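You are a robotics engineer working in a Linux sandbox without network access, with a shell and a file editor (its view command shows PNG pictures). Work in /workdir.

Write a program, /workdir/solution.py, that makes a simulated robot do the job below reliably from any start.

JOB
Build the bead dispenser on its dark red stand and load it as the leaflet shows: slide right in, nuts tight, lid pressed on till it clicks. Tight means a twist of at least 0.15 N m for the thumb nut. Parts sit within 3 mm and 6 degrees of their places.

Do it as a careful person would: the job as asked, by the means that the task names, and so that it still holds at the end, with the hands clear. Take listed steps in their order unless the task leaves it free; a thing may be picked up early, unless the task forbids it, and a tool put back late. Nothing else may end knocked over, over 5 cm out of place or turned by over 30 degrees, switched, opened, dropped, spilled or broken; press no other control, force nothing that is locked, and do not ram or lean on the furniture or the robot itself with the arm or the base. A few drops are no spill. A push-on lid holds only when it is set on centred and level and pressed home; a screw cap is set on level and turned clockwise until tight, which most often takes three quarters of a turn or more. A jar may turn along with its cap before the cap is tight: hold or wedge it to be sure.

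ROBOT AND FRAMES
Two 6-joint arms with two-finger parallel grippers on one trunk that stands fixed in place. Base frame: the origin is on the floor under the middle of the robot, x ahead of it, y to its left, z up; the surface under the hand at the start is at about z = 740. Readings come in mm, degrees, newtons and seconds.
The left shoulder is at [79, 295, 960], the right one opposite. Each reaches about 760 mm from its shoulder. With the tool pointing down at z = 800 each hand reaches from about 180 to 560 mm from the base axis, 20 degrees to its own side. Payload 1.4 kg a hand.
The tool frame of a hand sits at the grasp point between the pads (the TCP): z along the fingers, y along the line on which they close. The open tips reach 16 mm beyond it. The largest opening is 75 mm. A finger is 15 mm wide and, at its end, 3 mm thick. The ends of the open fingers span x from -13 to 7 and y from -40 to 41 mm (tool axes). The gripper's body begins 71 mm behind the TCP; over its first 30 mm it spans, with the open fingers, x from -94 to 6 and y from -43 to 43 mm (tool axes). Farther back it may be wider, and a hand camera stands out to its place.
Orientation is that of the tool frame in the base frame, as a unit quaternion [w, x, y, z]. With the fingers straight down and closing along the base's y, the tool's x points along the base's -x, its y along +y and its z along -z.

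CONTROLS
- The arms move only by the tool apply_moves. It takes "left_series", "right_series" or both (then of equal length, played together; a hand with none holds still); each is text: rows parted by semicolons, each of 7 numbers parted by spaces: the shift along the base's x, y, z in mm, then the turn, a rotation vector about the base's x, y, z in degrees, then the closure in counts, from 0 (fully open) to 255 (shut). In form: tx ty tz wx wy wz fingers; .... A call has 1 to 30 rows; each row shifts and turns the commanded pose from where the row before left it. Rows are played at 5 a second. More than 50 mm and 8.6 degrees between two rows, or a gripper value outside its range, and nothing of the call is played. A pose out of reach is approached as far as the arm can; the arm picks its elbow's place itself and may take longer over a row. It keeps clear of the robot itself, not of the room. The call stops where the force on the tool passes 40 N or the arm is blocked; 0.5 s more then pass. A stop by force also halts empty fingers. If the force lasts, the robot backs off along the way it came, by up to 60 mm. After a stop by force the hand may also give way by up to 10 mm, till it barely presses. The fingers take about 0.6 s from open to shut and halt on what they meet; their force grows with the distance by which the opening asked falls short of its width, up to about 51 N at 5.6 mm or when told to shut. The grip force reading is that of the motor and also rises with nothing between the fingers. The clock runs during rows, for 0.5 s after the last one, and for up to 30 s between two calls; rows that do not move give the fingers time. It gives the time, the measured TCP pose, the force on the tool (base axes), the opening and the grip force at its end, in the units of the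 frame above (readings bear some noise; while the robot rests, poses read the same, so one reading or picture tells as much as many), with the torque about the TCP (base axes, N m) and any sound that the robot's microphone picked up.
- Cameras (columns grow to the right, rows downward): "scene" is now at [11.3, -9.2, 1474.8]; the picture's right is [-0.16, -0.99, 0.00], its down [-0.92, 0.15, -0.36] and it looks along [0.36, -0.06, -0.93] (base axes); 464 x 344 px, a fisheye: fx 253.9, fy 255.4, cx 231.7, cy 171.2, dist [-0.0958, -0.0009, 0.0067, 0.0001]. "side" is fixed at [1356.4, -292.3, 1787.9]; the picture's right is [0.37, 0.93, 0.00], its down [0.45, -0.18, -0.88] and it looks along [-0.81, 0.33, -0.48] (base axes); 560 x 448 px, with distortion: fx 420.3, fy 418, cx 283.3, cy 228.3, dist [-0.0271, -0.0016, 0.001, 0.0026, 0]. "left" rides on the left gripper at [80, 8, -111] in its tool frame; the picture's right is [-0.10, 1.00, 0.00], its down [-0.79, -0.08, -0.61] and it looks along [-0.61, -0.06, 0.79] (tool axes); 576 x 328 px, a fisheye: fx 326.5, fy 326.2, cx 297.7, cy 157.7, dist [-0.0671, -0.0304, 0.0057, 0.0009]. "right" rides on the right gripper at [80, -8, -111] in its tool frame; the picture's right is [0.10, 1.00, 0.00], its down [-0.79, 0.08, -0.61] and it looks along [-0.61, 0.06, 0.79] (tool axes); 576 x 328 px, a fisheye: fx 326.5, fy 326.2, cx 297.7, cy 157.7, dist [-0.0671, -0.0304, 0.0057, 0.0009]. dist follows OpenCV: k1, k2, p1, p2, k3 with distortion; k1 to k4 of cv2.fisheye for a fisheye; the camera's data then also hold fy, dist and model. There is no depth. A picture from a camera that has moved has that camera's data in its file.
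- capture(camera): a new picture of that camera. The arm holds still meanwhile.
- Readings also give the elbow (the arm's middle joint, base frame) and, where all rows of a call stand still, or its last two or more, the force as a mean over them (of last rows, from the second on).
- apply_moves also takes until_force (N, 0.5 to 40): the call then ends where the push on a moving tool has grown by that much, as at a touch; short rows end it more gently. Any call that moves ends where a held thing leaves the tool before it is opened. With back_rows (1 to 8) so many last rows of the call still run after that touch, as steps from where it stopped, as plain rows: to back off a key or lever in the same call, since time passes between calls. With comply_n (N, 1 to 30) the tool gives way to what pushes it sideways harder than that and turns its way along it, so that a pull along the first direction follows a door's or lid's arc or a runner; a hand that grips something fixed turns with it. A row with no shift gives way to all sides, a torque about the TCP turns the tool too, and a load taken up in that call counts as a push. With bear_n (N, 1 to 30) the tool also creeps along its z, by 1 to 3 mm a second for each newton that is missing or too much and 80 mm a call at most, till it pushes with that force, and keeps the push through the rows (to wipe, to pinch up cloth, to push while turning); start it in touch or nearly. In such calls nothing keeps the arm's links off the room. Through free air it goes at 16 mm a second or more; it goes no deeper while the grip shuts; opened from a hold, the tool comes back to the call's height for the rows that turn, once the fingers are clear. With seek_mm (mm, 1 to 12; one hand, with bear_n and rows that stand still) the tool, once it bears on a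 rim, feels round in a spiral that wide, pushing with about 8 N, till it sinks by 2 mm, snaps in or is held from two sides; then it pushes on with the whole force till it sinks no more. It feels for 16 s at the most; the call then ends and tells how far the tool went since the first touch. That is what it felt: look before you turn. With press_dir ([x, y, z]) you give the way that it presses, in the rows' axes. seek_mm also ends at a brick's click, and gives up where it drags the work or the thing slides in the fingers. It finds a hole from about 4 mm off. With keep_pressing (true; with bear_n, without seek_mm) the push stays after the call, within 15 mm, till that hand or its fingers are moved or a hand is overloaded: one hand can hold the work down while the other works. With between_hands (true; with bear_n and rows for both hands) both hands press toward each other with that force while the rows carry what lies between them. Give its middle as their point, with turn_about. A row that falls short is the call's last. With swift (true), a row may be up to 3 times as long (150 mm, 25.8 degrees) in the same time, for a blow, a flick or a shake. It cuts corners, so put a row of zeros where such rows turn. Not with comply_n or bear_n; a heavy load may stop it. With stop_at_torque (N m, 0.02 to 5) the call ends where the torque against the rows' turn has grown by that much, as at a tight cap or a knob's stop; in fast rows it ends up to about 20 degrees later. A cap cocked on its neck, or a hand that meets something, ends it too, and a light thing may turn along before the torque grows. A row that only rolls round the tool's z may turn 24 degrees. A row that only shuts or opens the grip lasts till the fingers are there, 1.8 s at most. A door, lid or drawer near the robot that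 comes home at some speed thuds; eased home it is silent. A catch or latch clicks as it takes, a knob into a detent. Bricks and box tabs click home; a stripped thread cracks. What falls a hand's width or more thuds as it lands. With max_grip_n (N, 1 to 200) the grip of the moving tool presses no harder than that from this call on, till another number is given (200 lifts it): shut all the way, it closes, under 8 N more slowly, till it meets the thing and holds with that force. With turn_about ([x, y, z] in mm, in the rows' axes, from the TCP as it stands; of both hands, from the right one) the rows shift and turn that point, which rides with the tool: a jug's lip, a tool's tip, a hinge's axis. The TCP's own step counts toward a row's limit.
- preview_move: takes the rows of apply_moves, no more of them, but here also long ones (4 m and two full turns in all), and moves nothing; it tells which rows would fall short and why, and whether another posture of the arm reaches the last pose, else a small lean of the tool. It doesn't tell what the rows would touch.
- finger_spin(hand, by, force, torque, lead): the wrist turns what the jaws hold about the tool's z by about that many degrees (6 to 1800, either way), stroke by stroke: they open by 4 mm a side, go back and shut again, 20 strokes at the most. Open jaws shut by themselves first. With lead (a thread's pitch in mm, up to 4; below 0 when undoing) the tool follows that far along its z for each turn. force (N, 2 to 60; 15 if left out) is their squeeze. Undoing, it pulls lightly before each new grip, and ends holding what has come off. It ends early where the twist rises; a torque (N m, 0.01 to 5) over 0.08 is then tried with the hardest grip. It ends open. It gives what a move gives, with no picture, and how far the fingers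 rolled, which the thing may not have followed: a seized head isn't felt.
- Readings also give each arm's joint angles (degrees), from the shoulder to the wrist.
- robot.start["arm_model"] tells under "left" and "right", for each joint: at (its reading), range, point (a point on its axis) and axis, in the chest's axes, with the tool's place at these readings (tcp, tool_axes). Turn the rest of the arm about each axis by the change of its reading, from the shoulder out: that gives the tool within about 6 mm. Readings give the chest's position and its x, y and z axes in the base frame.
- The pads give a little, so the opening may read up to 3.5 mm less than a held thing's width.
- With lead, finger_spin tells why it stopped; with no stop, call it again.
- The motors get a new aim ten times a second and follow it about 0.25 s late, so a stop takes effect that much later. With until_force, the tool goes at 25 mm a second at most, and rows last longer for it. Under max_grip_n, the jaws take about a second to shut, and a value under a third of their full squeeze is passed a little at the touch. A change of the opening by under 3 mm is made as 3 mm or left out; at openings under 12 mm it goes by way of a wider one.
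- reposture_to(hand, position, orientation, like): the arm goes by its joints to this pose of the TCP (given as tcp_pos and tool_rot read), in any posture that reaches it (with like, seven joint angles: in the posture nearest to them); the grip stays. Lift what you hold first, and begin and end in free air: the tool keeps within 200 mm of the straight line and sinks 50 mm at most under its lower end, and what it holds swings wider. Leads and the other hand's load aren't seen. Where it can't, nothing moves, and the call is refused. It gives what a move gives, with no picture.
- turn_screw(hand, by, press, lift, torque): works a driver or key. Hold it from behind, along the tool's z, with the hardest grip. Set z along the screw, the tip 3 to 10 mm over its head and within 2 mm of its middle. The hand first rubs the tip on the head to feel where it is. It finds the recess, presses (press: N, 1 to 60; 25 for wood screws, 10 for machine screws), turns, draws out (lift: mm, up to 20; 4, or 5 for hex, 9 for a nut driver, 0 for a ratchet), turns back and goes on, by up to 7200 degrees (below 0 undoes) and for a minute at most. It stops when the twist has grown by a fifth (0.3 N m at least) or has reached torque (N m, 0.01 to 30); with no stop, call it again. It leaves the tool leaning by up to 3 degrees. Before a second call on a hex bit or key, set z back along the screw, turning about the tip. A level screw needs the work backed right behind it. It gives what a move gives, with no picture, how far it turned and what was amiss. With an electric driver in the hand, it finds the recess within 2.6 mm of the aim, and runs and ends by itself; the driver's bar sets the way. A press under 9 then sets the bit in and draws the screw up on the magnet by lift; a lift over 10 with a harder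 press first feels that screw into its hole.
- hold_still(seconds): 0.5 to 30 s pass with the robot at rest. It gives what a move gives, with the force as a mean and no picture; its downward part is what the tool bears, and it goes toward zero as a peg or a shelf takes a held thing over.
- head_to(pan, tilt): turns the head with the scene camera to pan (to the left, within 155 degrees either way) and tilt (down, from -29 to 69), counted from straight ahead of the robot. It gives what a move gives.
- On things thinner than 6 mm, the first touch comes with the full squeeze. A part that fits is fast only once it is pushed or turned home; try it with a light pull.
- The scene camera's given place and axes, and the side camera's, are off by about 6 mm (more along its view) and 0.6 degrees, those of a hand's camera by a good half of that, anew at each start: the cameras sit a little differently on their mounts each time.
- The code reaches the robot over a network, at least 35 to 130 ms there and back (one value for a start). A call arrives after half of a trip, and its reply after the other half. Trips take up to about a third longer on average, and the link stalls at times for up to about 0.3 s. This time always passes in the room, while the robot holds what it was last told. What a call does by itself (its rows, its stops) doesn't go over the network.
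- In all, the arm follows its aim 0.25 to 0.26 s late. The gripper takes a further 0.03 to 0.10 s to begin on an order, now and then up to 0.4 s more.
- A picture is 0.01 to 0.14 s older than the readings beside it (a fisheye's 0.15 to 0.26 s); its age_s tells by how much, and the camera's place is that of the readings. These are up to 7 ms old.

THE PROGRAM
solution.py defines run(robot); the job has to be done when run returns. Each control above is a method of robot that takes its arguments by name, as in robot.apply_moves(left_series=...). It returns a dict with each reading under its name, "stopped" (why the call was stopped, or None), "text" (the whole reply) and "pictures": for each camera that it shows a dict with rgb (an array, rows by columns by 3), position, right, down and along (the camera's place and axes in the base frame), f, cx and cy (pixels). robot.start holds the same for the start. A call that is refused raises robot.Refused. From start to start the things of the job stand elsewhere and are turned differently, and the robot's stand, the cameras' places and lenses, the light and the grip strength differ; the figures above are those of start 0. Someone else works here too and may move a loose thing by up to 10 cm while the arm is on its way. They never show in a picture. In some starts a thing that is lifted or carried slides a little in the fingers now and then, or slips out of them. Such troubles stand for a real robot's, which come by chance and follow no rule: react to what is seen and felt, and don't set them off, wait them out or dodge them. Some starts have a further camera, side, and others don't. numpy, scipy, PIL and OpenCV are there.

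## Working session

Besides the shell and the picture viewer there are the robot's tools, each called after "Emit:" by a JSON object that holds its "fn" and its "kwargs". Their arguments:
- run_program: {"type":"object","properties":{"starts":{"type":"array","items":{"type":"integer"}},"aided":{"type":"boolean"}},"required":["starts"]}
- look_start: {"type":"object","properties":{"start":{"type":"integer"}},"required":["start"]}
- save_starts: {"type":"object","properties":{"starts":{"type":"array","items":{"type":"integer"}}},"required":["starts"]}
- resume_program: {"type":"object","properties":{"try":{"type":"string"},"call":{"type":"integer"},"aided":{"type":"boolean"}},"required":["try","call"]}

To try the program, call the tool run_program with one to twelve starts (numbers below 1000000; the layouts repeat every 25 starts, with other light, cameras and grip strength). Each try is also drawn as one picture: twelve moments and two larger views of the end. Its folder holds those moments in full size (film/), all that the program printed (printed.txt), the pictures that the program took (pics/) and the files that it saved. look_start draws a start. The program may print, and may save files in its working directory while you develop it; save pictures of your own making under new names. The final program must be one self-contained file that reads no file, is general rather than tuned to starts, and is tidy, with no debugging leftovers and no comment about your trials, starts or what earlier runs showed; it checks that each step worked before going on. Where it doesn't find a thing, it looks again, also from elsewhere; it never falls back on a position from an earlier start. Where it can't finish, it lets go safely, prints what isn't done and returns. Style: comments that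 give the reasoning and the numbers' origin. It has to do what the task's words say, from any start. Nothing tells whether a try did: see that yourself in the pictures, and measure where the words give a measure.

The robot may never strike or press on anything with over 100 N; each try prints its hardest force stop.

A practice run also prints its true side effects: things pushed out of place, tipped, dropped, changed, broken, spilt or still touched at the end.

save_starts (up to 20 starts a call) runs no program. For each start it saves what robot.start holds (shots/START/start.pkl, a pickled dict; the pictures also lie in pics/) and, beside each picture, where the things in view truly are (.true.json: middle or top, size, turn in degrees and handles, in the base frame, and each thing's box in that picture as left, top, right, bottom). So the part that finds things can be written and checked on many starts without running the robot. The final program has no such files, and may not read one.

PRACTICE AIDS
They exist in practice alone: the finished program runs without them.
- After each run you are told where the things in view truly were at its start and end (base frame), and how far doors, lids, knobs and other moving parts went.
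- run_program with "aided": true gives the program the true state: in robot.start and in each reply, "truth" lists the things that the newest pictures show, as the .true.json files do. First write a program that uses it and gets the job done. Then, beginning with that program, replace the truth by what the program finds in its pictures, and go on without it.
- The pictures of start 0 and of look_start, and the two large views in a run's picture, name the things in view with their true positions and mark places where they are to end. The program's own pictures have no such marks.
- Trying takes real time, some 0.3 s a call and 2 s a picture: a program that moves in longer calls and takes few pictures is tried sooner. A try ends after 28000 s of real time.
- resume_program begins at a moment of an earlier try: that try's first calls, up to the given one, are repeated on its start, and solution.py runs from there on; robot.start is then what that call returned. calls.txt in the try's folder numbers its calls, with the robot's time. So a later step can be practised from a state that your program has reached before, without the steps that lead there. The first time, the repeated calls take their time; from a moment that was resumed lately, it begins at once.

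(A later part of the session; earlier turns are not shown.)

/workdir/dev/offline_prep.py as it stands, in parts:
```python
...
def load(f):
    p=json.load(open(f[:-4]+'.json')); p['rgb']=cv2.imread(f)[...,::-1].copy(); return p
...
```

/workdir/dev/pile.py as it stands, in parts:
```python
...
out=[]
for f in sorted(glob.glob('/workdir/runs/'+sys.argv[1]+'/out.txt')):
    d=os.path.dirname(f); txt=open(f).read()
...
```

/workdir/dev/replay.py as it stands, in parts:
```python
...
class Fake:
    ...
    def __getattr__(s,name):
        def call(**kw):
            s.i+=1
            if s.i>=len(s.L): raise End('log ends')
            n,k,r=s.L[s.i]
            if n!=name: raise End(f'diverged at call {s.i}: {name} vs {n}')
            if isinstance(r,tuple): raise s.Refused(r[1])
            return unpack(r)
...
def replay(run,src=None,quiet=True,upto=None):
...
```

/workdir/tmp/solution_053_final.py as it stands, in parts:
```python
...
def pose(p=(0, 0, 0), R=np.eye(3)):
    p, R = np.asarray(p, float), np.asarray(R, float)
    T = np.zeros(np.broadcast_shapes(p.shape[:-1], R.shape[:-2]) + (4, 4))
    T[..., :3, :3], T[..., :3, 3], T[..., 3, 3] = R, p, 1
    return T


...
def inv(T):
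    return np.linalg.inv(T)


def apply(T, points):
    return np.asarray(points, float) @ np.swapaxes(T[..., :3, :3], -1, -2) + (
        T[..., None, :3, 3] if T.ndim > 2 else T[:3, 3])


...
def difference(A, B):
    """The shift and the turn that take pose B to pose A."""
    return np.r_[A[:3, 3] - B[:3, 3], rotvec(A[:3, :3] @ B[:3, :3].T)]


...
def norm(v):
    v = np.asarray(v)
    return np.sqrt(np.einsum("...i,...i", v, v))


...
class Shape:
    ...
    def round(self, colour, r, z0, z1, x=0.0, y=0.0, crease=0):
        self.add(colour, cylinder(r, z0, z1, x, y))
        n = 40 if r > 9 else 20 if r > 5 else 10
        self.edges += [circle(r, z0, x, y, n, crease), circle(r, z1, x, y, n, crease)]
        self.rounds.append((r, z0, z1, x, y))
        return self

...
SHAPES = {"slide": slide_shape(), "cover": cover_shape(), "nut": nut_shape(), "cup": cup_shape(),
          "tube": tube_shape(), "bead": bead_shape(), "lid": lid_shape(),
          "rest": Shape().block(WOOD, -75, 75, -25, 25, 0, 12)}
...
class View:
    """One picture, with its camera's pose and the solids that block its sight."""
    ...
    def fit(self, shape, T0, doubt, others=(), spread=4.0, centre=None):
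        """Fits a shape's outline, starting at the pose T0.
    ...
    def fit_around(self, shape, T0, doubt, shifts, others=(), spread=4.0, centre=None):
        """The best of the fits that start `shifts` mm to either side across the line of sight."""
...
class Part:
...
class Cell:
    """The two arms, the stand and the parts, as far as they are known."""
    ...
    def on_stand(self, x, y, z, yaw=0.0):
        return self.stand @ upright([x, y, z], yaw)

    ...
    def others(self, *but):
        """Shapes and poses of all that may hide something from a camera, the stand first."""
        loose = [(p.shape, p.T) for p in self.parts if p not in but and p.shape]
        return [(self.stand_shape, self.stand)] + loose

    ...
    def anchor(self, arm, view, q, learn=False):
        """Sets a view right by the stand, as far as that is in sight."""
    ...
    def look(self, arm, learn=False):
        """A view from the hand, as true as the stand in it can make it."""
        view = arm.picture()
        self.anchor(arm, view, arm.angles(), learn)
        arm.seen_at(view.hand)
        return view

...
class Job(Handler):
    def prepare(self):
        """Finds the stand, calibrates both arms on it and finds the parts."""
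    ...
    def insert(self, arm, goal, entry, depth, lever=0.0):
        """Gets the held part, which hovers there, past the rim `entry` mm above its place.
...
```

View /workdir/tmp/m.png

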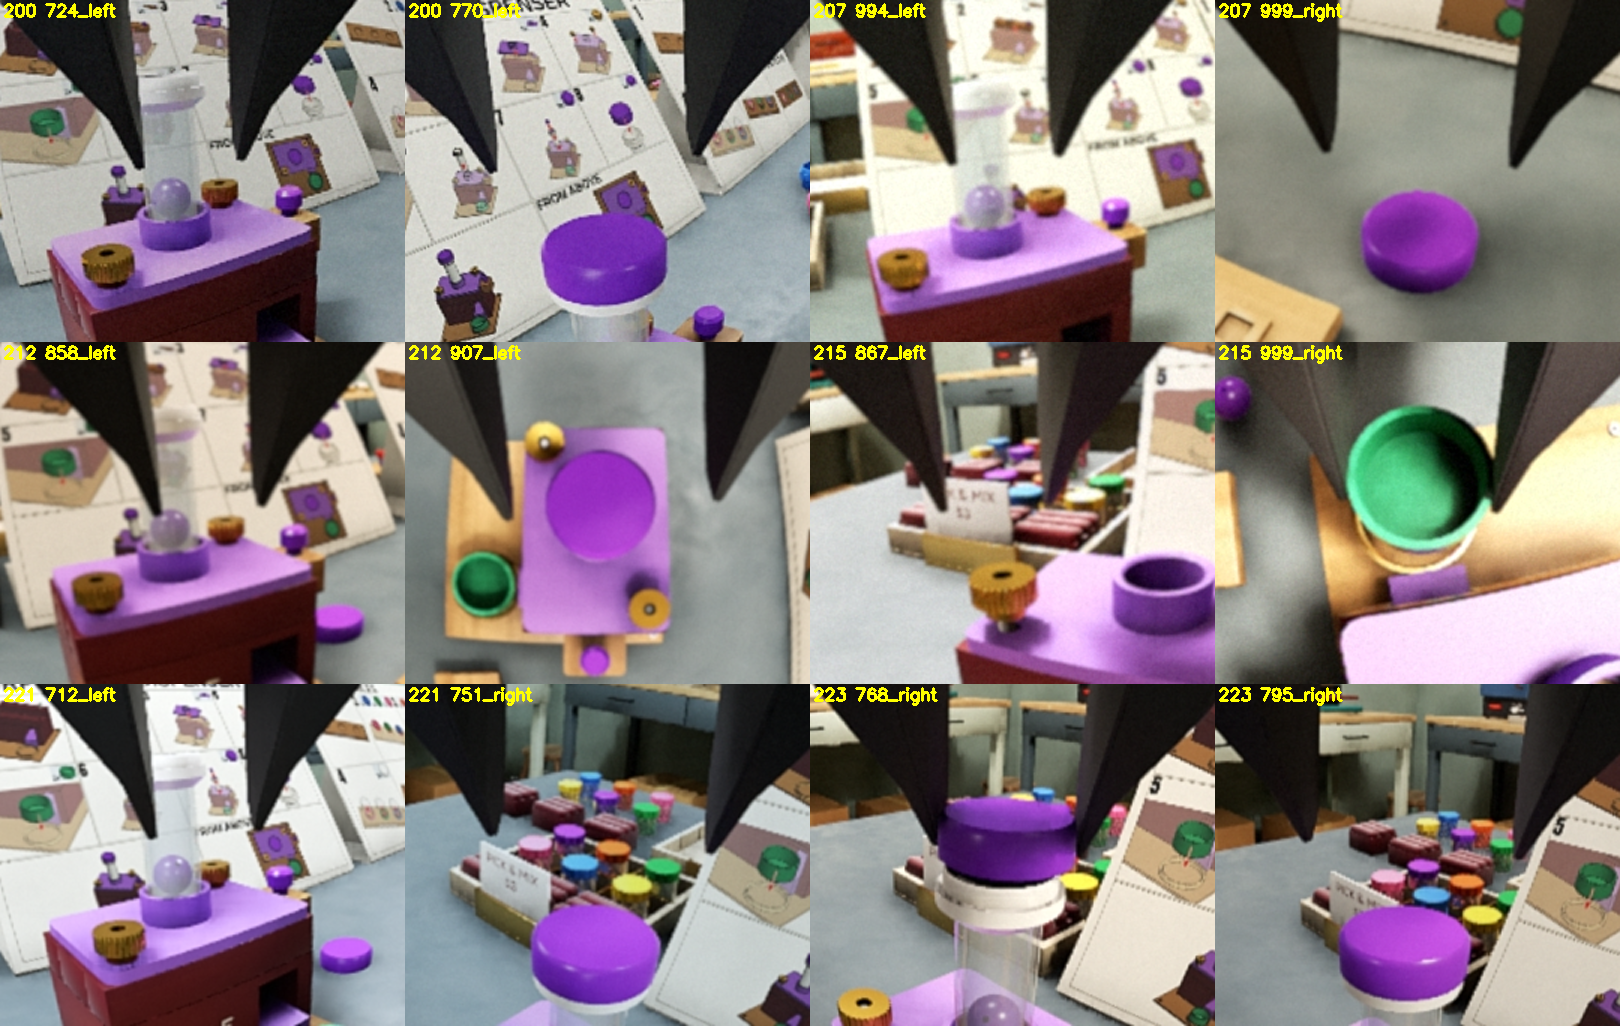

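View /workdir/runs/054_start215/film.png

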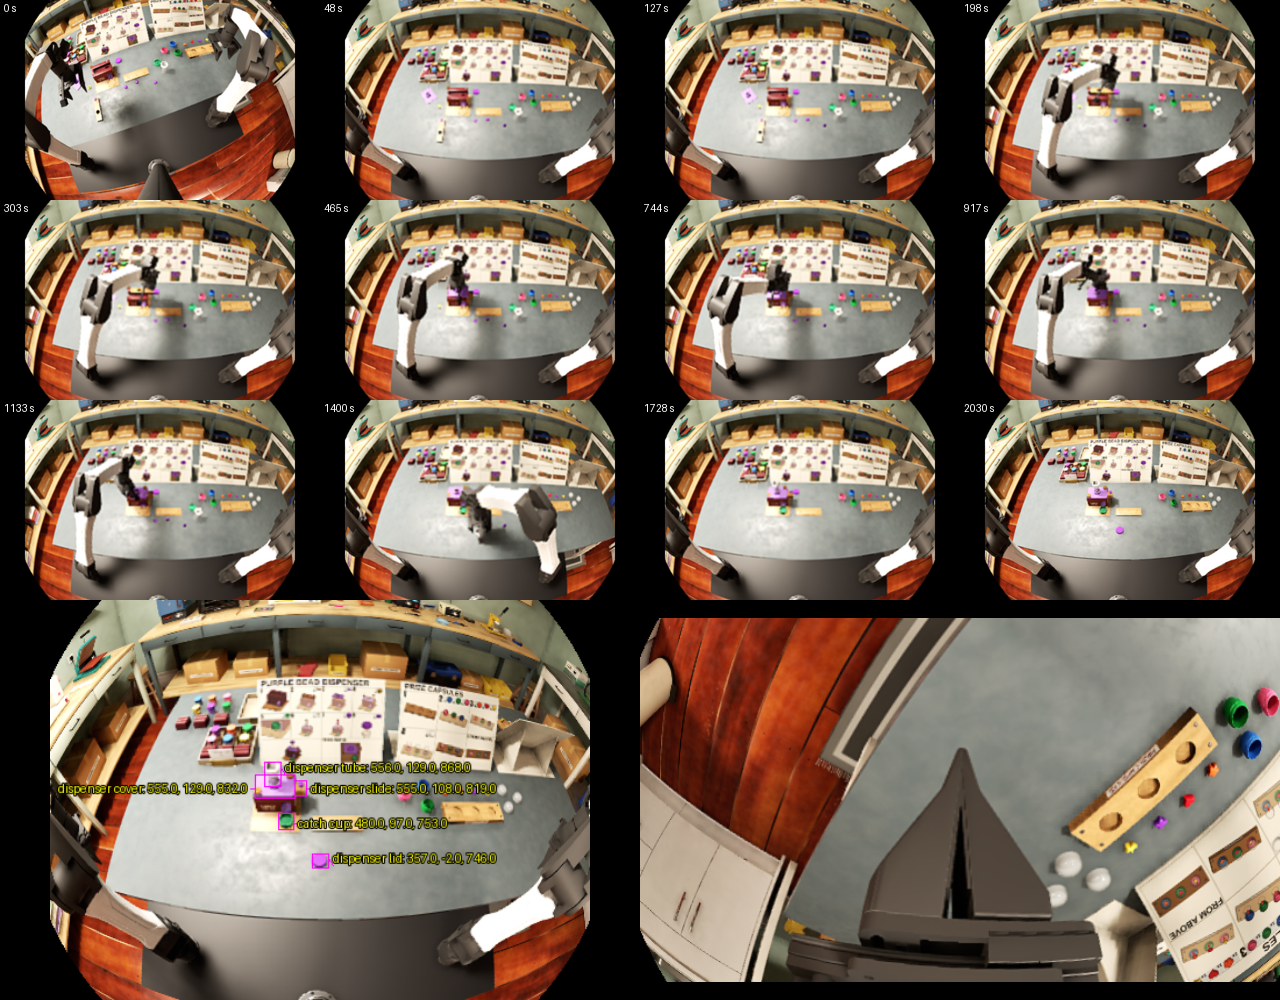

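```bash
cd /workdir && python3 - <<'E'
import glob,json,cv2,numpy as np
run='runs/054_start215'
fs=sorted((f for f in glob.glob(run+'/pics/*.png') if '/000_' not in f),key=lambda f:int(f.split('/')[-1].split('_')[0]))
caps=[l.split() for l in open(run+'/calls.txt') if 'capture' in l]
print(len(fs),len(caps))
for k,(f,c) in enumerate(zip(fs,caps)):
    if float(c[1])>1440 or float(c[1])<0:
        j=json.load(open(f[:-4]+'.json')); print(k,f.split('/')[-1][:-4],c[0],c[1],np.round(j['position']).astype(int),round(np.degrees(np.arcsin(-j['along'][2]))),end=' | ')
E
```

```text
272 272
184 1082_left 1022 1445.0 [452 186 985] 26 | 185 1089_left 1029 1452.0 [448 185 991] 26 | 186 1096_left 1036 1458.5 [448 184 979] 26 | 187 1099_left 1039 1461.9 [445 188 970] 25 | 188 1105_left 1045 1468.8 [ 446  188 1005] 24 | 189 1108_left 1047 1476.2 [433  95 914] 53 | 190 1110_left 1049 1478.0 [436  99 888] 53 | 191 1112_left 1051 1479.7 [437  99 875] 53 | 192 1116_left 1055 1484.5 [438  97 908] 53 | 193 1118_left 1057 1490.0 [468 228 996] 19 | 194 1120_left 1059 1491.6 [468 227 995] 19 | 195 1123_left 1062 1493.8 [469 225 979] 18 | 196 1127_left 1066 1498.3 [ 471  225 1018] 18 | 197 1129_left 1068 1505.3 [ 378 -122  912] 52 | 198 1131_left 1070 1507.5 [ 383 -119  914] 52 | 199 1133_left 1072 1509.5 [ 381 -118  893] 52 | 200 1137_left 1076 1513.2 [ 382 -119  878] 52 | 201 1140_left 1079 1517.6 [ 383 -118  911] 52 | 202 1142_left 1081 1524.2 [466 230 995] 18 | 203 1144_left 1083 1525.8 [468 228 997] 18 | 204 1150_left 1089 1530.3 [470 227 978] 18 | 205 1154_left 1093 1534.7 [ 471  228 1017] 18 | 206 1156_left 1095 1539.9 [330 -40 869] 28 | 207 1158_left 1097 1542.0 [332 -37 870] 28 | 208 1160_left 1099 1544.0 [332 -35 853] 28 | 209 1163_left 1102 1546.8 [332 -36 834] 28 | 210 1166_left 1105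 1551.0 [334 -37 870] 28 | 211 1169_left 1107 1556.1 [467 227 996] 18 | 212 1171_left 1109 1557.7 [467 227 996] 18 | 213 1175_left 1113 1560.7 [470 227 978] 18 | 214 1179_left 1117 1565.2 [ 472  225 1020] 17 | 215 1181_left 1119 1568.7 [ 360   83 1014] 32 | 216 1183_left 1121 1572.2 [ 446  299 1014] 33 | 217 1185_left 1123 1575.2 [345 214 914] 6 | 218 1189_right 1127 1587.9 [381 -18 919] 3 | 219 1193_left 1131 1601.2 [334  78 915] 6 | 220 1197_right 1135 1614.6 [502 -87 920] 6 | 221 1201_left 1139 1626.9 [431 318 914] 6 | 222 1206_right 1143 1640.7 [319 108 917] 2 | 223 1210_left 1147 1653.8 [ 363  234 1011] 53 | 224 1212_left 1149 1657.3 [ 448  277 1009] 52 | 225 1215_right 1152 1669.9 [ 483 -138 1018] 54 | 226 1218_left 1155 1679.4 [ 417  268 1031] 72 | 227 1221_right 1158 1688.8 [ 248   -2 1005] 49 | 228 1223_right 1160 1692.4 [ 387  -18 1002] 49 | 229 1226_left 1163 1702.5 [ 255  108 1012] 53 | 230 1228_left 1165 1706.0 [ 369  341 1010] 52 | 231 1231_right 1168 1716.0 [ 447 -117 1005] 49 | 232 1233_right 1170 1721.6 [ 413 -179 1014] 54 | 233 1237_left 1173 1731.9 [ 373  141 1011] 53 | 234 1239_left 1175 1735.5 [ 386  445 1030] 72 | 235 1242_left 1178 1746.4 [512  58 836] 14 | 236 1244_left 1180 1749.0 [511  64 807] 13 | 237 1254_right 1190 1770.5 [ 483 -138 1018] 54 | 238 1256_right 1192 1776.8 [ 386  -23 1003] 49 | 239 1258_right 1194 1780.7 [ 448 -117 1004] 48 | 240 1261_left 1197 1790.5 [ 324   68 1013] 53 | 241 1265_right 1201 1805.4 [521 -78 824] 6 | 242 1267_right 1203 1808.0 [536 -71 826] 5 | 243 1269_right 1205 1810.5 [535 -72 803] 6 | 244 1272_right 1208 1813.7 [536 -73 786] 6 | 245 1275_right 1211 1818.1 [538 -72 821] 6 | 246 1278_right 1213 1825.0 [234  90 821] 6 | 247 1284_right 1219 1837.7 [520 -50 826] 6 | 248 1288_right 1223 1844.8 [ 485 -136 1012] 54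 | 249 1290_right 1225 1851.1 [ 387  -22 1003] 49 | 250 1292_right 1227 1855.0 [ 448 -118 1004] 49 | 251 1295_left 1230 1864.2 [ 400  178 1032] 72 | 252 1297_left 1232 1868.5 [ 363  233 1010] 53 | 253 1299_left 1234 1872.0 [ 447  277 1009] 52 | 254 1302_right 1237 1883.4 [ 403 -132 1036] 74 | 255 1305_left 1240 1892.2 [ 408  313 1012] 53 | 256 1308_right 1243 1901.1 [ 415 -179 1016] 54 | 257 1311_left 1246 1910.3 [ 418  269 1030] 72 | 258 1314_right 1249 1918.2 [ 412 -268 1023] 68 | 259 1318_left 1252 1924.6 [ 389  400 1011] 53 | 260 1320_left 1254 1931.5 [ 447  276 1068] 52 | 261 1323_right 1257 1941.6 [ 346 -182 1004] 49 | 262 1325_right 1259 1944.5 [ 360 -113 1015] 68 | 263 1328_left 1262 1954.0 [ 486  335 1011] 53 | 264 1330_left 1264 1960.1 [ 438  375 1068] 52 | 265 1333_right 1267 1968.4 [ 405 -362 1024] 68 | 266 1336_left 1270 1975.9 [ 254  108 1012] 53 | 267 1339_right 1273 1986.4 [ 509 -255 1016] 54 | 268 1342_left 1276 1996.2 [ 374  143 1013] 53 | 269 1345_right 1279 2006.0 [ 413 -180 1075] 54 | 270 1348_left 1282 2016.2 [ 459  441 1011] 53 | 271 1352_right 1285 2024.2 [ 439 -330 1036] 73 | 
```

```bash
cd /workdir && cat > /tmp/mont.py <<'E'
import sys,glob,cv2,numpy as np
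run=sys.argv[1]; cols=int(sys.argv[2]); ims=[]
for n in sys.argv[3:]:
    f=glob.glob(f'{run}/pics/{int(n):03d}_*.png')[0]
    im=cv2.rotate(cv2.imread(f),cv2.ROTATE_180); cv2.putText(im,f.split('/')[-1][:-4],(3,16),0,.55,(0,255,255),2); ims.append(im)
cv2.imwrite('/workdir/tmp/m.png',np.vstack([np.hstack(ims[i:i+cols]) for i in range(0,len(ims),cols)]))
E
python3 /tmp/mont.py runs/054_start215 3 1181 1185 1189 1197 1201 1206 1242 1244 1284
```

```text
(no output)
```

View /workdir/tmp/m.png

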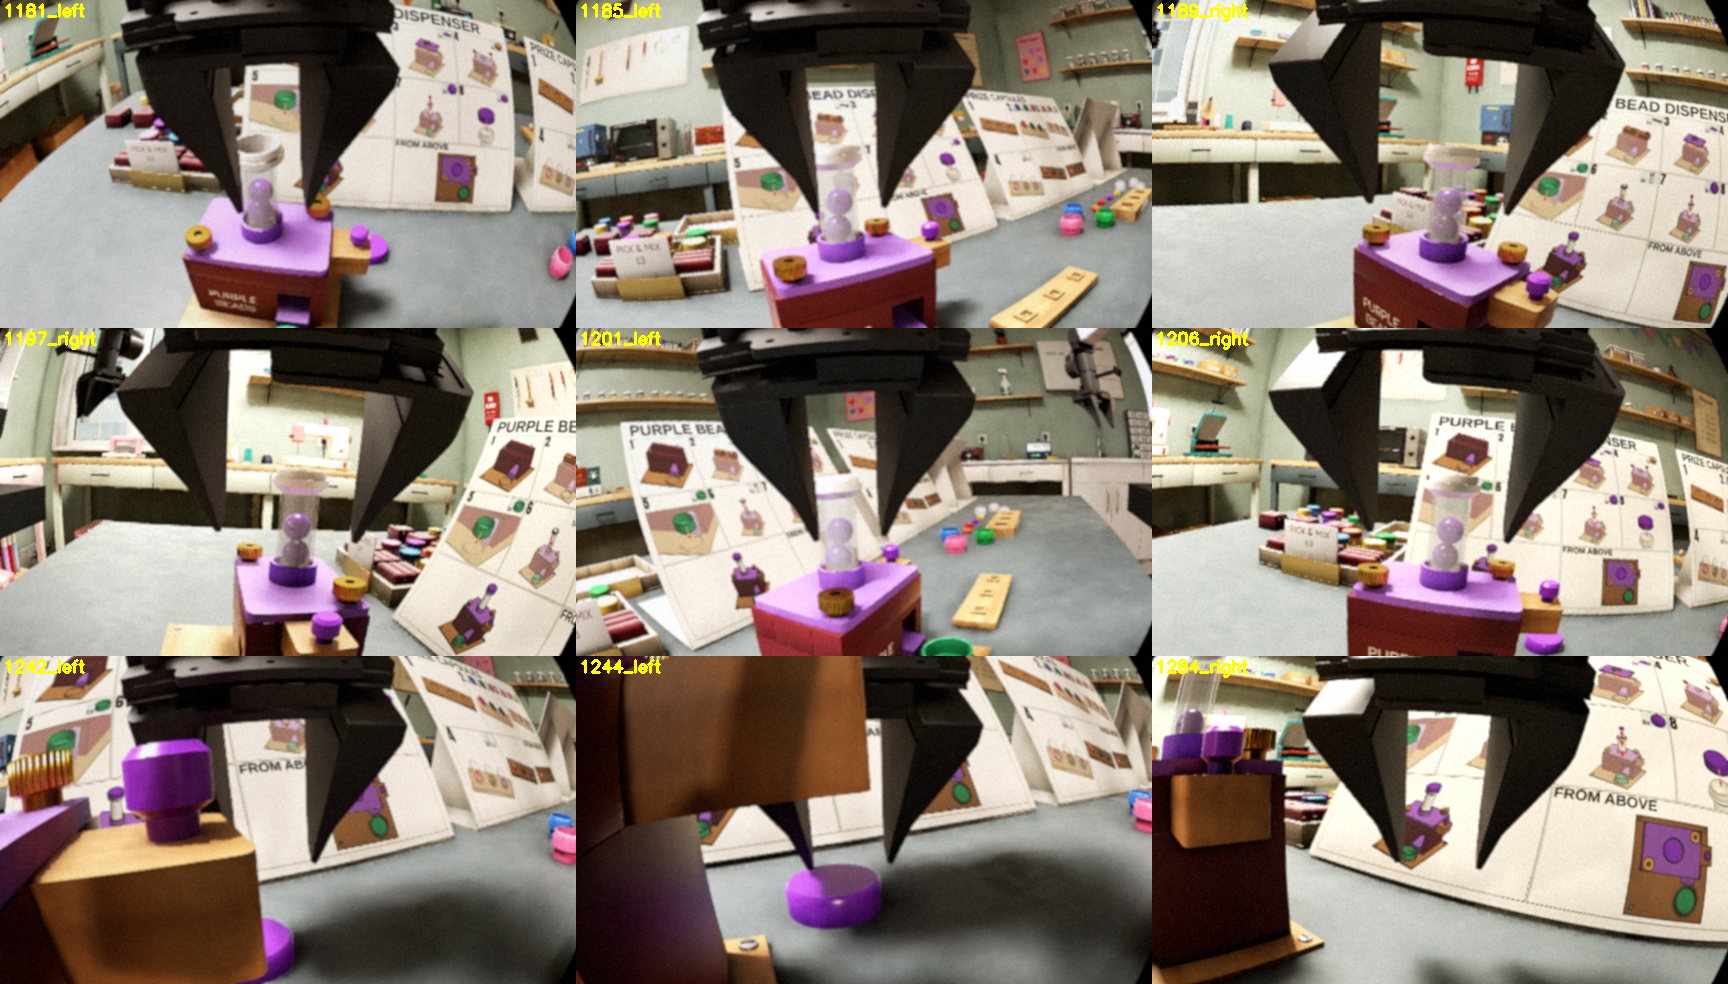

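```bash
cd /workdir && cat > dev/slidepos.py <<'E'
"""slidepos.py RUN LOG first last : where the slide is, in each saved picture of a final-build run."""
import os; os.environ["OPENBLAS_NUM_THREADS"]="1"
import sys,glob,json,types,pickle,cv2,numpy as np,io,contextlib
np.set_printoptions(precision=1,suppress=True,linewidth=170)
run=sys.argv[1]
m=types.ModuleType('sol'); exec(compile(''.join(open(f).read() for f in sorted(glob.glob('/workdir/src/*.py'))),'sol','exec'),m.__dict__)
m.time=types.SimpleNamespace(sleep=lambda t:0)
def load(f):
    p=json.load(open(f[:-4]+'.json')); p['rgb']=cv2.imread(f)[...,::-1].copy(); return p
num=lambda f:int(f.split('/')[-1].split('_')[0])
files=sorted((f for f in glob.glob(run+'/pics/*.png') if '/000_' not in f),key=num)
class R:
    Refused=Exception
    start=pickle.load(open(sys.argv[2],'rb'))[0][2]
    def head_to(s,**k): pass
    def capture(s,camera):
        f=files.pop(0); assert camera in f,(camera,f); return {'pictures':{camera:load(f)}}
R.start=dict(R.start,pictures={k:load(f'{run}/pics/000_{k}.png') for k in ('left','right')})
def travel(self,arm,goal): arm.opening=75*(1-arm.closure/255); return True
m.Cell.travel=travel; m.Cell.park=lambda s,a:0
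j=m.Job(R())
with contextlib.redirect_stdout(io.StringIO()): j.prepare()
home=j.on_stand(m.SLIDE_HOME,0,m.CHANNEL_FLOOR); j.parts=[]
while num(files[0])<int(sys.argv[4]):
    f=files[0]; arm=j.arms['left' if 'left' in f else 'right']; arm.opening=36; arm.anchored=False; arm.local=np.eye(4)
    if num(f)<int(sys.argv[3]): files.pop(0); continue
    v=j.look(arm); fit=v.fit_around(m.SHAPES['slide'],home,[4,4,1,1,1,1],(-4,0,4),j.others(),5.5)
    print(f.split('/')[-1][:-4],'anchor',round(v.anchor.score,2),v.anchor.count,'slide',round(fit.score,2),fit.count,m.apply(m.inv(home),fit.T[:3,3]),'cam z',round(v.T[2,3]))
E
python3 dev/slidepos.py runs/054_start215 runs/049_start201/log.pkl 90 420
```

```text
Traceback (most recent call last):
  File "/workdir/dev/slidepos.py", line 22, in <module>
    with contextlib.redirect_stdout(io.StringIO()): j.prepare()
                                                    ~~~~~~~~~^^
  File "sol", line 2005, in prepare
  File "sol", line 1474, in search
  File "sol", line 1154, in look
  File "sol", line 846, in picture
  File "/workdir/dev/slidepos.py", line 17, in capture
    f=files.pop(0); assert camera in f,(camera,f); return {'pictures':{camera:load(f)}}
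                           ^^^^^^^^^^^
AssertionError: ('left', 'runs/054_start215/pics/023_right.png')
```

```bash
cd /workdir && ls runs/054_start215/pics | grep png | sort -n | head -60 | sed 's/.png//' | tr '\n' ' '; sed -i 's/m.Cell.travel=travel;/m.Finder.search=lambda s:0; m.Cell.travel=travel;/' dev/slidepos.py; python3 dev/slidepos.py runs/054_start215 runs/049_start201/log.pkl 85 400
```

```text
000_left 000_right 000_scene 000_side 005_scene 008_left 010_left 013_left 018_right 020_right 023_right 027_left 030_left 034_right 038_left 042_right 044_right 048_left 052_right 056_left 060_right 065_left 067_left 069_left 074_left 076_left 079_left 082_left 089_left 095_left 103_left 110_left 116_left 121_left 128_left 136_left 141_left 148_left 154_left 161_left 168_left 174_left 181_left 187_left 193_left 200_left 206_left 212_left 218_left 221_left 228_left 233_left 240_left 247_left 252_left 258_left 266_left 272_left 278_left 286_left 089_left anchor 0.36 86 slide 0.12 82 [1.  1.1 3.7] cam z 917
095_left anchor 0.32 86 slide 0.1 85 [0.4 3.  3.7] cam z 915
103_left anchor 0.35 87 slide 0.1 88 [0.3 3.1 3.9] cam z 919
110_left anchor 0.39 88 slide 0.11 88 [-0.9  6.7  0.6] cam z 919
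116_left anchor 0.37 89 slide 0.09 87 [0.9 1.8 3.8] cam z 918
121_left anchor 0.4 87 slide 0.1 86 [2.4 0.4 4.1] cam z 915
128_left anchor 0.38 88 slide 0.09 87 [0.4 2.2 3.9] cam z 915
136_left anchor 0.27 90 slide 0.1 87 [1.2 4.8 4.4] cam z 916
141_left anchor 0.26 87 slide 0.18 88 [1.4 5.4 3.7] cam z 916
148_left anchor 0.27 89 slide 0.1 89 [1.5 4.7 4.1] cam z 916
154_left anchor 0.31 90 slide 0.12 89 [1.5 3.8 3.9] cam z 912
161_left anchor 0.29 93 slide 0.12 91 [2.  5.1 3.9] cam z 913
168_left anchor 0.3 97 slide 0.12 71 [ 5.2 -7.6 -4.8] cam z 914
174_left anchor 0.27 100 slide 0.1 92 [-0.1  6.9  4. ] cam z 913
181_left anchor 0.33 102 slide 0.11 92 [0.6 4.8 4.4] cam z 913
187_left anchor 0.33 98 slide 0.11 92 [1.5 3.7 4.2] cam z 910
193_left anchor 0.33 100 slide 0.12 91 [0.8 4.3 4.2] cam z 910
200_left anchor 0.29 103 slide 0.11 90 [-0.9  6.5  4. ] cam z 913
206_left anchor 0.33 102 slide 0.09 90 [-1.4 -1.4  0.1] cam z 912
212_left anchor 0.3 103 slide 0.09 90 [2.3 2.8 3.7] cam z 910
218_left anchor 0.3 101 slide 0.1 89 [1.6 2.7 3.9] cam z 910
221_left anchor 0.29 103 slide 0.09 88 [-2.8  0.7  0.2] cam z 911
228_left anchor 0.31 102 slide 0.1 89 [-2.   4.8  4. ] cam z 909
233_left anchor 0.3 100 slide 0.11 88 [-0.8  9.2  5. ] cam z 908
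240_left anchor 0.31 101 slide 0.1 72 [ 2.9 -7.8 -4.6] cam z 910
247_left anchor 0.31 99 slide 0.08 95 [ 4.2 -0.8  0. ] cam z 910
252_left anchor 0.3 100 slide 0.12 91 [3.5 6.3 4.5] cam z 908
258_left anchor 0.26 100 slide 0.09 78 [-7.3 -1.3  0.2] cam z 909
266_left anchor 0.28 101 slide 0.1 89 [-1.5  7.5  4.6] cam z 911
272_left anchor 0.32 99 slide 0.11 91 [2.7 5.2 4.4] cam z 909
278_left anchor 0.31 99 slide 0.12 90 [1.7 5.7 4.1] cam z 908
286_left anchor 0.34 109 slide 0.14 87 [-0.5  1.2  4.2] cam z 911
291_left anchor 0.33 103 slide 0.1 89 [-0.2  1.5  4. ] cam z 909
298_left anchor 0.39 97 slide 0.12 87 [-0.2  0.7 -0. ] cam z 901
301_left anchor 0.64 93 slide 0.77 80 [13.2  1.7  6.3] cam z 892
305_left anchor 0.68 90 slide 0.76 79 [12.9  2.   5.4] cam z 891
313_left anchor 0.65 88 slide 0.86 84 [ 9.2  1.  -0.3] cam z 920
315_left anchor 0.59 152 slide 0.75 101 [ 9.1  0.3 -0.3] cam z 974
317_left anchor 0.69 178 slide 0.71 63 [8.9 0.2 0.5] cam z 974
319_left anchor 0.72 140 slide 0.8 110 [9.  0.  0.2] cam z 974
322_left anchor 0.68 196 slide 0.89 81 [ 2.5 -1.   1.1] cam z 874
324_left anchor 0.66 198 slide 0.68 69 [ 1.2 -0.7  0.5] cam z 848
327_left anchor 0.62 185 slide 0.56 59 [0.8 0.2 0.1] cam z 835
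330_left anchor 0.68 196 slide 0.8 80 [ 1.5 -1.2  0.9] cam z 867
332_left anchor 0.26 107 slide 0.82 84 [ 4.9 -0.1  2.4] cam z 984
334_left anchor 0.27 139 slide 0.39 80 [ 7.4  3.1 -0.4] cam z 945
341_left anchor 0.21 139 slide 0.33 95 [5.2 1.6 3.2] cam z 935
348_left anchor 0.12 131 slide 0.4 77 [ 4.6  2.2 -0.3] cam z 929
354_left anchor 0.17 132 slide 0.33 101 [ 3.8  1.3 -0.6] cam z 929
358_left anchor 0.18 134 slide 0.46 78 [ 8.3  2.7 -2.7] cam z 933
365_left anchor 0.24 138 slide 0.39 77 [ 7.1  2.5 -0.1] cam z 936
371_left anchor 0.23 137 slide 0.36 95 [5.3 1.  3. ] cam z 932
378_left anchor 0.25 133 slide 0.37 85 [4.4 1.9 0.1] cam z 928
385_left anchor 0.18 131 slide 0.4 77 [ 7.   2.2 -2.8] cam z 927
388_left anchor 0.19 133 slide 0.38 77 [ 6.4  3.7 -2.6] cam z 930
390_left anchor 0.19 132 slide 0.43 77 [ 5.   3.3 -0. ] cam z 931
397_left anchor 0.19 131 slide 0.41 77 [ 5.3  3.2 -2.7] cam z 927
```

```bash
cd /workdir && python3 /tmp/mont.py runs/054_start215 3 8 74 89 200 313 324 330 332 341
```

```text
(no output)
```

View /workdir/tmp/m.png

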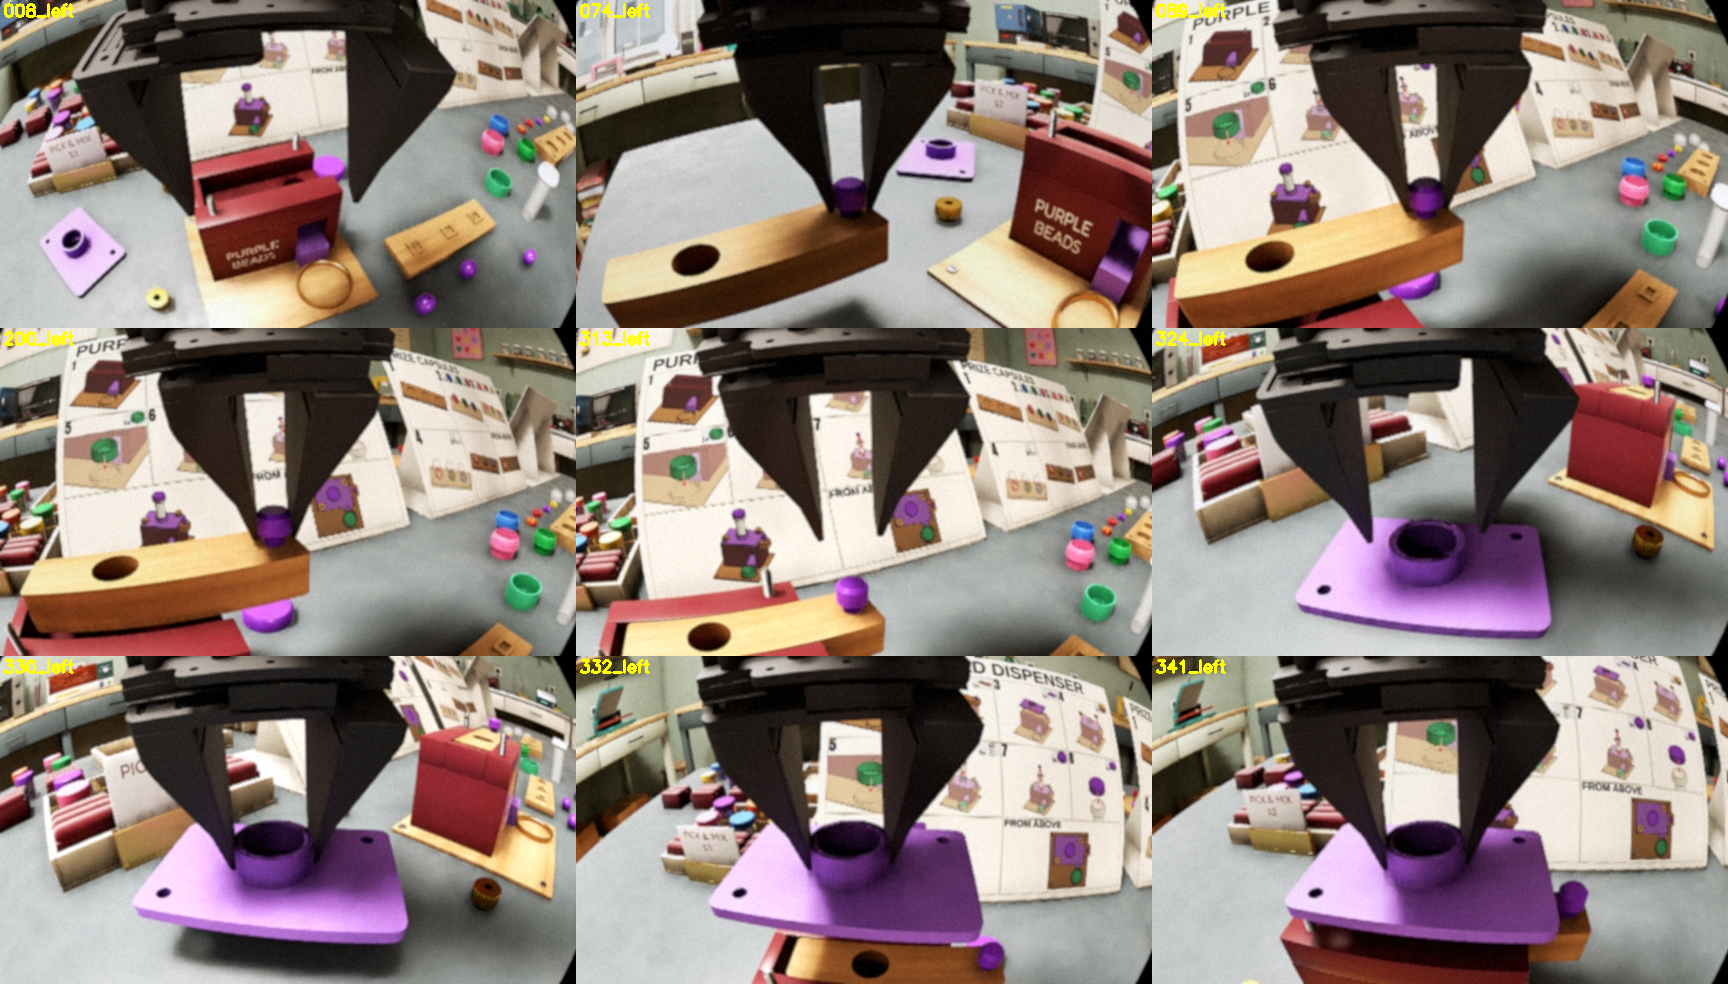

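```bash
cd /workdir && python3 - <<'E'
s=open('dev/slidepos.py').read()
i=s.index("    v=j.look(arm); fit=")
s=s[:i]+'''    j.parts=[m.Part('slide',home)]; v=j.look(arm)
    fits=[v.fit(m.SHAPES['slide'],j.on_stand(m.SLIDE_HOME+x,0,m.CHANNEL_FLOOR),[2,2,1,2,2,2],j.others(j.parts[0]),5.5) for x in (0,5,10,15)]
    print(f.split('/')[-1][:-4],'anchor',round(v.anchor.score,2),v.anchor.count,' | '.join(f'{t.score:.2f}/{t.count} x{m.apply(m.inv(home),t.T[:3,3])[0]:.1f} e{m.norm(m.difference(t.T,home)[:3]):.1f}' for t in fits))
'''
open('dev/slidepos2.py','w').write(s)
E
python3 dev/slidepos2.py runs/054_start215 runs/049_start201/log.pkl 313 320
cat > dev/slidevar.py <<'E'
import sys,re; sys.path.insert(0,'/workdir/dev')
from replay import *
for run in sys.argv[1:]:
    L=[l for l in open(run+'/out.txt') if 'left slide' in l]
    if not L: continue
    calls=[int(l.rsplit('#',1)[1]) for l in L]
    with contextlib.redirect_stdout(io.StringIO()): m,rec,f=replay(run,upto=max(calls)+1)
    for c in calls:
        if c not in rec: print(run,'diverged'); continue
        r=rec[c]; shape,place,_,others,T,hand=[e for e in r['fits'] if e[0] is m.SHAPES['slide']][0]
        v=m.View(r['picture'],T,hand,r['opening'])
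        fits=[v.fit(shape,place@m.pose([x,0,0]),[2,2,1,2,2,2],others,5.5) for x in (0,5,10,15)]
        print(run[5:],c,' | '.join(f'{t.score:.2f}/{t.count} x{m.apply(m.inv(place),t.T[:3,3])[0]:.1f} e{m.norm(m.difference(t.T,place)[:3]):.1f}' for t in fits),flush=True)
E
R=($(ls -d runs/04[3-9]_* | while read d; do [ -f $d/log.pkl ] && echo $d; done)); echo ${#R[@]}; n=$((${#R[@]}/2)); (timeout 200 python3 dev/slidevar.py ${R[@]:0:$n} > /tmp/a.txt 2>&1 &  timeout 200 python3 dev/slidevar.py ${R[@]:$n} > /tmp/b.txt 2>&1; wait); cat /tmp/a.txt /tmp/b.txt
```

```text
313_left anchor 0.73 81 0.28/80 x1.4 e1.5 | 0.87/83 x9.1 e9.1 | 0.88/84 x9.1 e9.2 | 0.87/84 x9.2 e9.2
315_left anchor 0.72 131 0.30/98 x2.6 e2.6 | 0.79/101 x8.8 e8.8 | 0.74/101 x9.0 e9.0 | 0.75/101 x9.1 e9.1
317_left anchor 0.76 164 0.37/56 x0.5 e0.7 | 0.68/58 x8.1 e8.1 | 0.73/63 x9.5 e9.5 | 0.80/50 x11.0 e11.0
319_left anchor 0.78 131 0.32/98 x2.9 e3.1 | 0.80/107 x8.7 e8.8 | 0.79/111 x9.0 e9.0 | 0.78/111 x9.3 e9.4
25
045_start124 78 0.98/45 x-0.1 e0.3 | 0.95/46 x0.8 e0.9 | 0.86/47 x2.1 e2.3 | 0.29/51 x14.7 e14.7
045_start146 111 0.99/60 x-0.1 e0.4 | 0.97/60 x0.3 e0.3 | 0.62/60 x10.1 e10.1 | 0.56/60 x12.9 e12.9
045_start147 90 0.99/99 x-0.2 e0.5 | 0.96/99 x0.4 e0.6 | 0.95/98 x1.4 e1.6 | 0.40/99 x14.9 e15.0
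045_start148 86 0.91/52 x0.4 e0.5 | 0.88/49 x1.0 e1.2 | 0.29/60 x9.4 e9.4 | 0.34/64 x14.0 e14.0
045_start34 76 0.94/52 x0.5 e0.7 | 0.94/52 x1.0 e1.3 | 0.40/55 x9.0 e9.0 | 0.34/59 x15.4 e15.4
045_start99 82 1.00/43 x0.6 e0.7 | 0.98/43 x1.8 e1.8 | 0.87/47 x3.7 e3.8 | 0.31/43 x14.6 e14.6
046_start124 104 1.00/45 x-0.2 e0.2 | 0.98/45 x0.6 e0.8 | 0.93/46 x1.9 e2.2 | 0.30/51 x14.8 e14.8
046_start145 106 0.99/60 x0.1 e0.4 | 0.99/60 x0.4 e0.4 | 0.43/60 x9.9 e9.9 | 0.43/56 x15.2 e15.3
046_start160 92 0.88/41 x0.5 e0.5 | 0.97/35 x2.1 e2.3 | 0.76/33 x3.4 e4.0 | 0.27/46 x14.9 e14.9
046_start161 119 0.96/117 x0.5 e0.7 | 0.95/117 x0.6 e0.9 | 0.95/117 x0.7 e1.1 | 0.37/90 x16.0 e16.0
046_start162 81 0.97/88 x0.7 e0.8 | 0.95/86 x1.3 e1.6 | 0.95/87 x1.8 e2.4 | 0.23/93 x14.2 e14.2
046_start164 84 0.92/34 x0.2 e0.5 | 0.92/35 x1.4 e1.5 | 0.67/26 x3.8 e4.1 | 0.37/42 x15.7 e15.8
047_start124 82 1.00/45 x0.1 e0.2 | 0.98/47 x1.0 e1.0 | 0.91/47 x2.3 e2.5 | 0.34/51 x14.7 e14.7
047_start165 83 0.91/66 x0.4 e0.6 | 0.91/66 x0.5 e0.8 | 0.30/73 x8.4 e8.4 | 0.27/76 x15.6 e15.7
```

```bash
cd /workdir; ls; cmp solution.py tmp/solution_053_final.py && echo same; cat build.sh; grep -n "def fit_slide" -A95 src/i_job.py
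```

```text
__pycache__
build.sh
dev
pics
runs
shots
solution.py
src
start0
tmp
same
#!/bin/bash
# ./build.sh -> final file (DEV lines stripped);  ./build.sh dev -> with the logging harness
cd /workdir
if [ "$1" = dev ]; then (echo 'import os; os.environ["OPENBLAS_NUM_THREADS"]="1"'; cat src/*.py dev/wrap.py dev/main.py) > solution.py
else cat src/*.py | grep -v '# DEV$' > solution.py; fi
python3 -m py_compile solution.py && wc -l solution.py
170:    def fit_slide(self):
171-        # Its far end is hard to see, so it is lowered in 10 mm short of the channel's
172-        # end and then pushed 6 mm past it; the arm gives by that much.
173-        arm, goal = self.fetch("slide", [self.on_stand(SLIDE_HOME + 10, 0, CHANNEL_FLOOR)])
174-        self.bring(arm, shifted(goal, 27 * UP))
175-        self.insert(arm, goal, BLOCK_TOP - CHANNEL_FLOOR, 7, lever=60)
176-        self.carry(arm, goal)
177-        for x in (-6, -2.5):
178-            self.carry(arm, self.on_stand(SLIDE_HOME + x, 0, CHANNEL_FLOOR))
179-        part = self.leave(arm, self.on_stand(SLIDE_HOME, 0, CHANNEL_FLOOR))
180-        if part:
181-            self.merge(part)
182-        return part
183-
184-    def fit_cover(self):
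185-        arm, goal = self.fetch("cover", [self.on_stand(0, 0, BLOCK_TOP, yaw) for yaw in (0, 180)])
186-        self.bring(arm, shifted(goal, 21 * UP))
187-        self.insert(arm, goal, STUD_TOP - BLOCK_TOP, 7, lever=53)
188-        self.carry(arm, shifted(goal, -2 * UP))
189-        part = self.leave(arm, goal)
190-        if part:
191-            self.merge(part)
192-        return part
193-
194-    def fit_nut(self, stud):
195-        """Sets a nut on a stud, where it sinks freely by 5 mm, and screws it down."""
196-        place = self.on_stand(*stud, COVER_TOP)
197-        arm, goal = self.fetch("nut", [place])
198-        self.bring(arm, shifted(goal, 15 * UP))
199-        self.insert(arm, goal, STUD_TOP - COVER_TOP, 8)
200-        self.carry(arm, shifted(goal, (NUT_STARTED - 2) * UP))
201-        nut = self.leave(arm, shifted(place, NUT_STARTED * UP))
202-        if nut:
203-            nut.T = place
204-            if not any(self.tighten(nut) for _ in range(3)):
205-                raise Stuck("a nut doesn't get tight")
206-            self.merge(nut)
207-        return nut
208-
209-    def stroke_range(self, nut):
210-        """The arm and lean that can swing farthest about a nut, and the ends of that swing."""
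211-        best = (-np.inf,)
212-        for arm in self.arms.values():
213-            cost = grip_costs(arm, "nut", nut.T, self.obstacles(nut), spare=5)
214-            for lean in LEANS[LEANS >= 0]:
215-                free = np.tile(cost[:, LEANS == lean].ravel() - lean / 10 < 4, 2)
216-                for i, yaw in enumerate(YAWS):
217-                    n = np.argmin(np.r_[free[i:i + 25], False])
218-                    if n > 4 and n - lean / 8 > best[0]:
219-                        best = n - lean / 8, arm, lean, yaw, YAWS[i] + 5 * (n - 1)
220-        if len(best) == 1:
221-            raise Stuck("no hand can turn the nut")
222-        return best[1:]
223-
224-    def tighten(self, nut):
225-        """Turns a nut clockwise, stroke by stroke, until it resists with over 0.2 N m.
226-
227-        The hand leans, so it swings about the stud instead of rolling its wrist.
228-        A free nut reads only the joints' friction, about 0.07 N m. On a seated
229-        one the pads slip over the knurl, and the twist swings between next to
230-        nothing and 0.4 to 0.7 N m. So near the end of the thread, which takes 6
231-        turns, it is read every 6 degrees, and three high readings mean tight.
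232-        """
233-        arm, lean, low, high = self.stroke_range(nut)
234-        print("TIGHTEN", arm.side, lean, low, high)  # DEV
235-
236-        def at(yaw, above):
237-            return shifted(grip_pose("nut", nut.T, yaw, lean), above * UP)
238-
239-        def twist_felt():
240-            return arm.reply[arm.side + "_ft_torque"][2]
241-
242-        yaw, turns, free, hard, wary = (low + high) / 2, 0.0, [0.1], 0, True
243-        arm.closure = closure_for(32)
244-        self.sight(arm, at(yaw, 35))
245-        self.follow(arm, at(yaw, 30))
246-        self.look(arm)
247-        arm.go(at(yaw, 3))
248-        self.look(arm)
249-        while hard < 3 and turns < 10:
250-            arm.go(*[at(a, 2) for a in np.linspace(yaw, high, 5)], step=36)
251-            arm.resync(0.4)
252-            arm.jaws(0, max_grip_n=200)
253-            if arm.opening < 15:
254-                break
255-            hard, limit = 0, np.median(free) + 0.21
256-            if wary or turns > 5.7:
257-                for yaw in np.arange(high - 6, low - 1, -6):
258-                    arm.go(at(yaw, 1), step=15)
259-                    hard += twist_felt() > limit
260-                    print("     tq", yaw, twist_felt(), arm.opening)  # DEV
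261-                    if hard == 3 or arm.opening < 15:
262-                        break
263-                wary = hard > 0
264-            else:
265-                stopped = arm.go(*[at(a, 1) for a in np.linspace(high, low, 5)], step=28, stop_at_torque=0.3)
```

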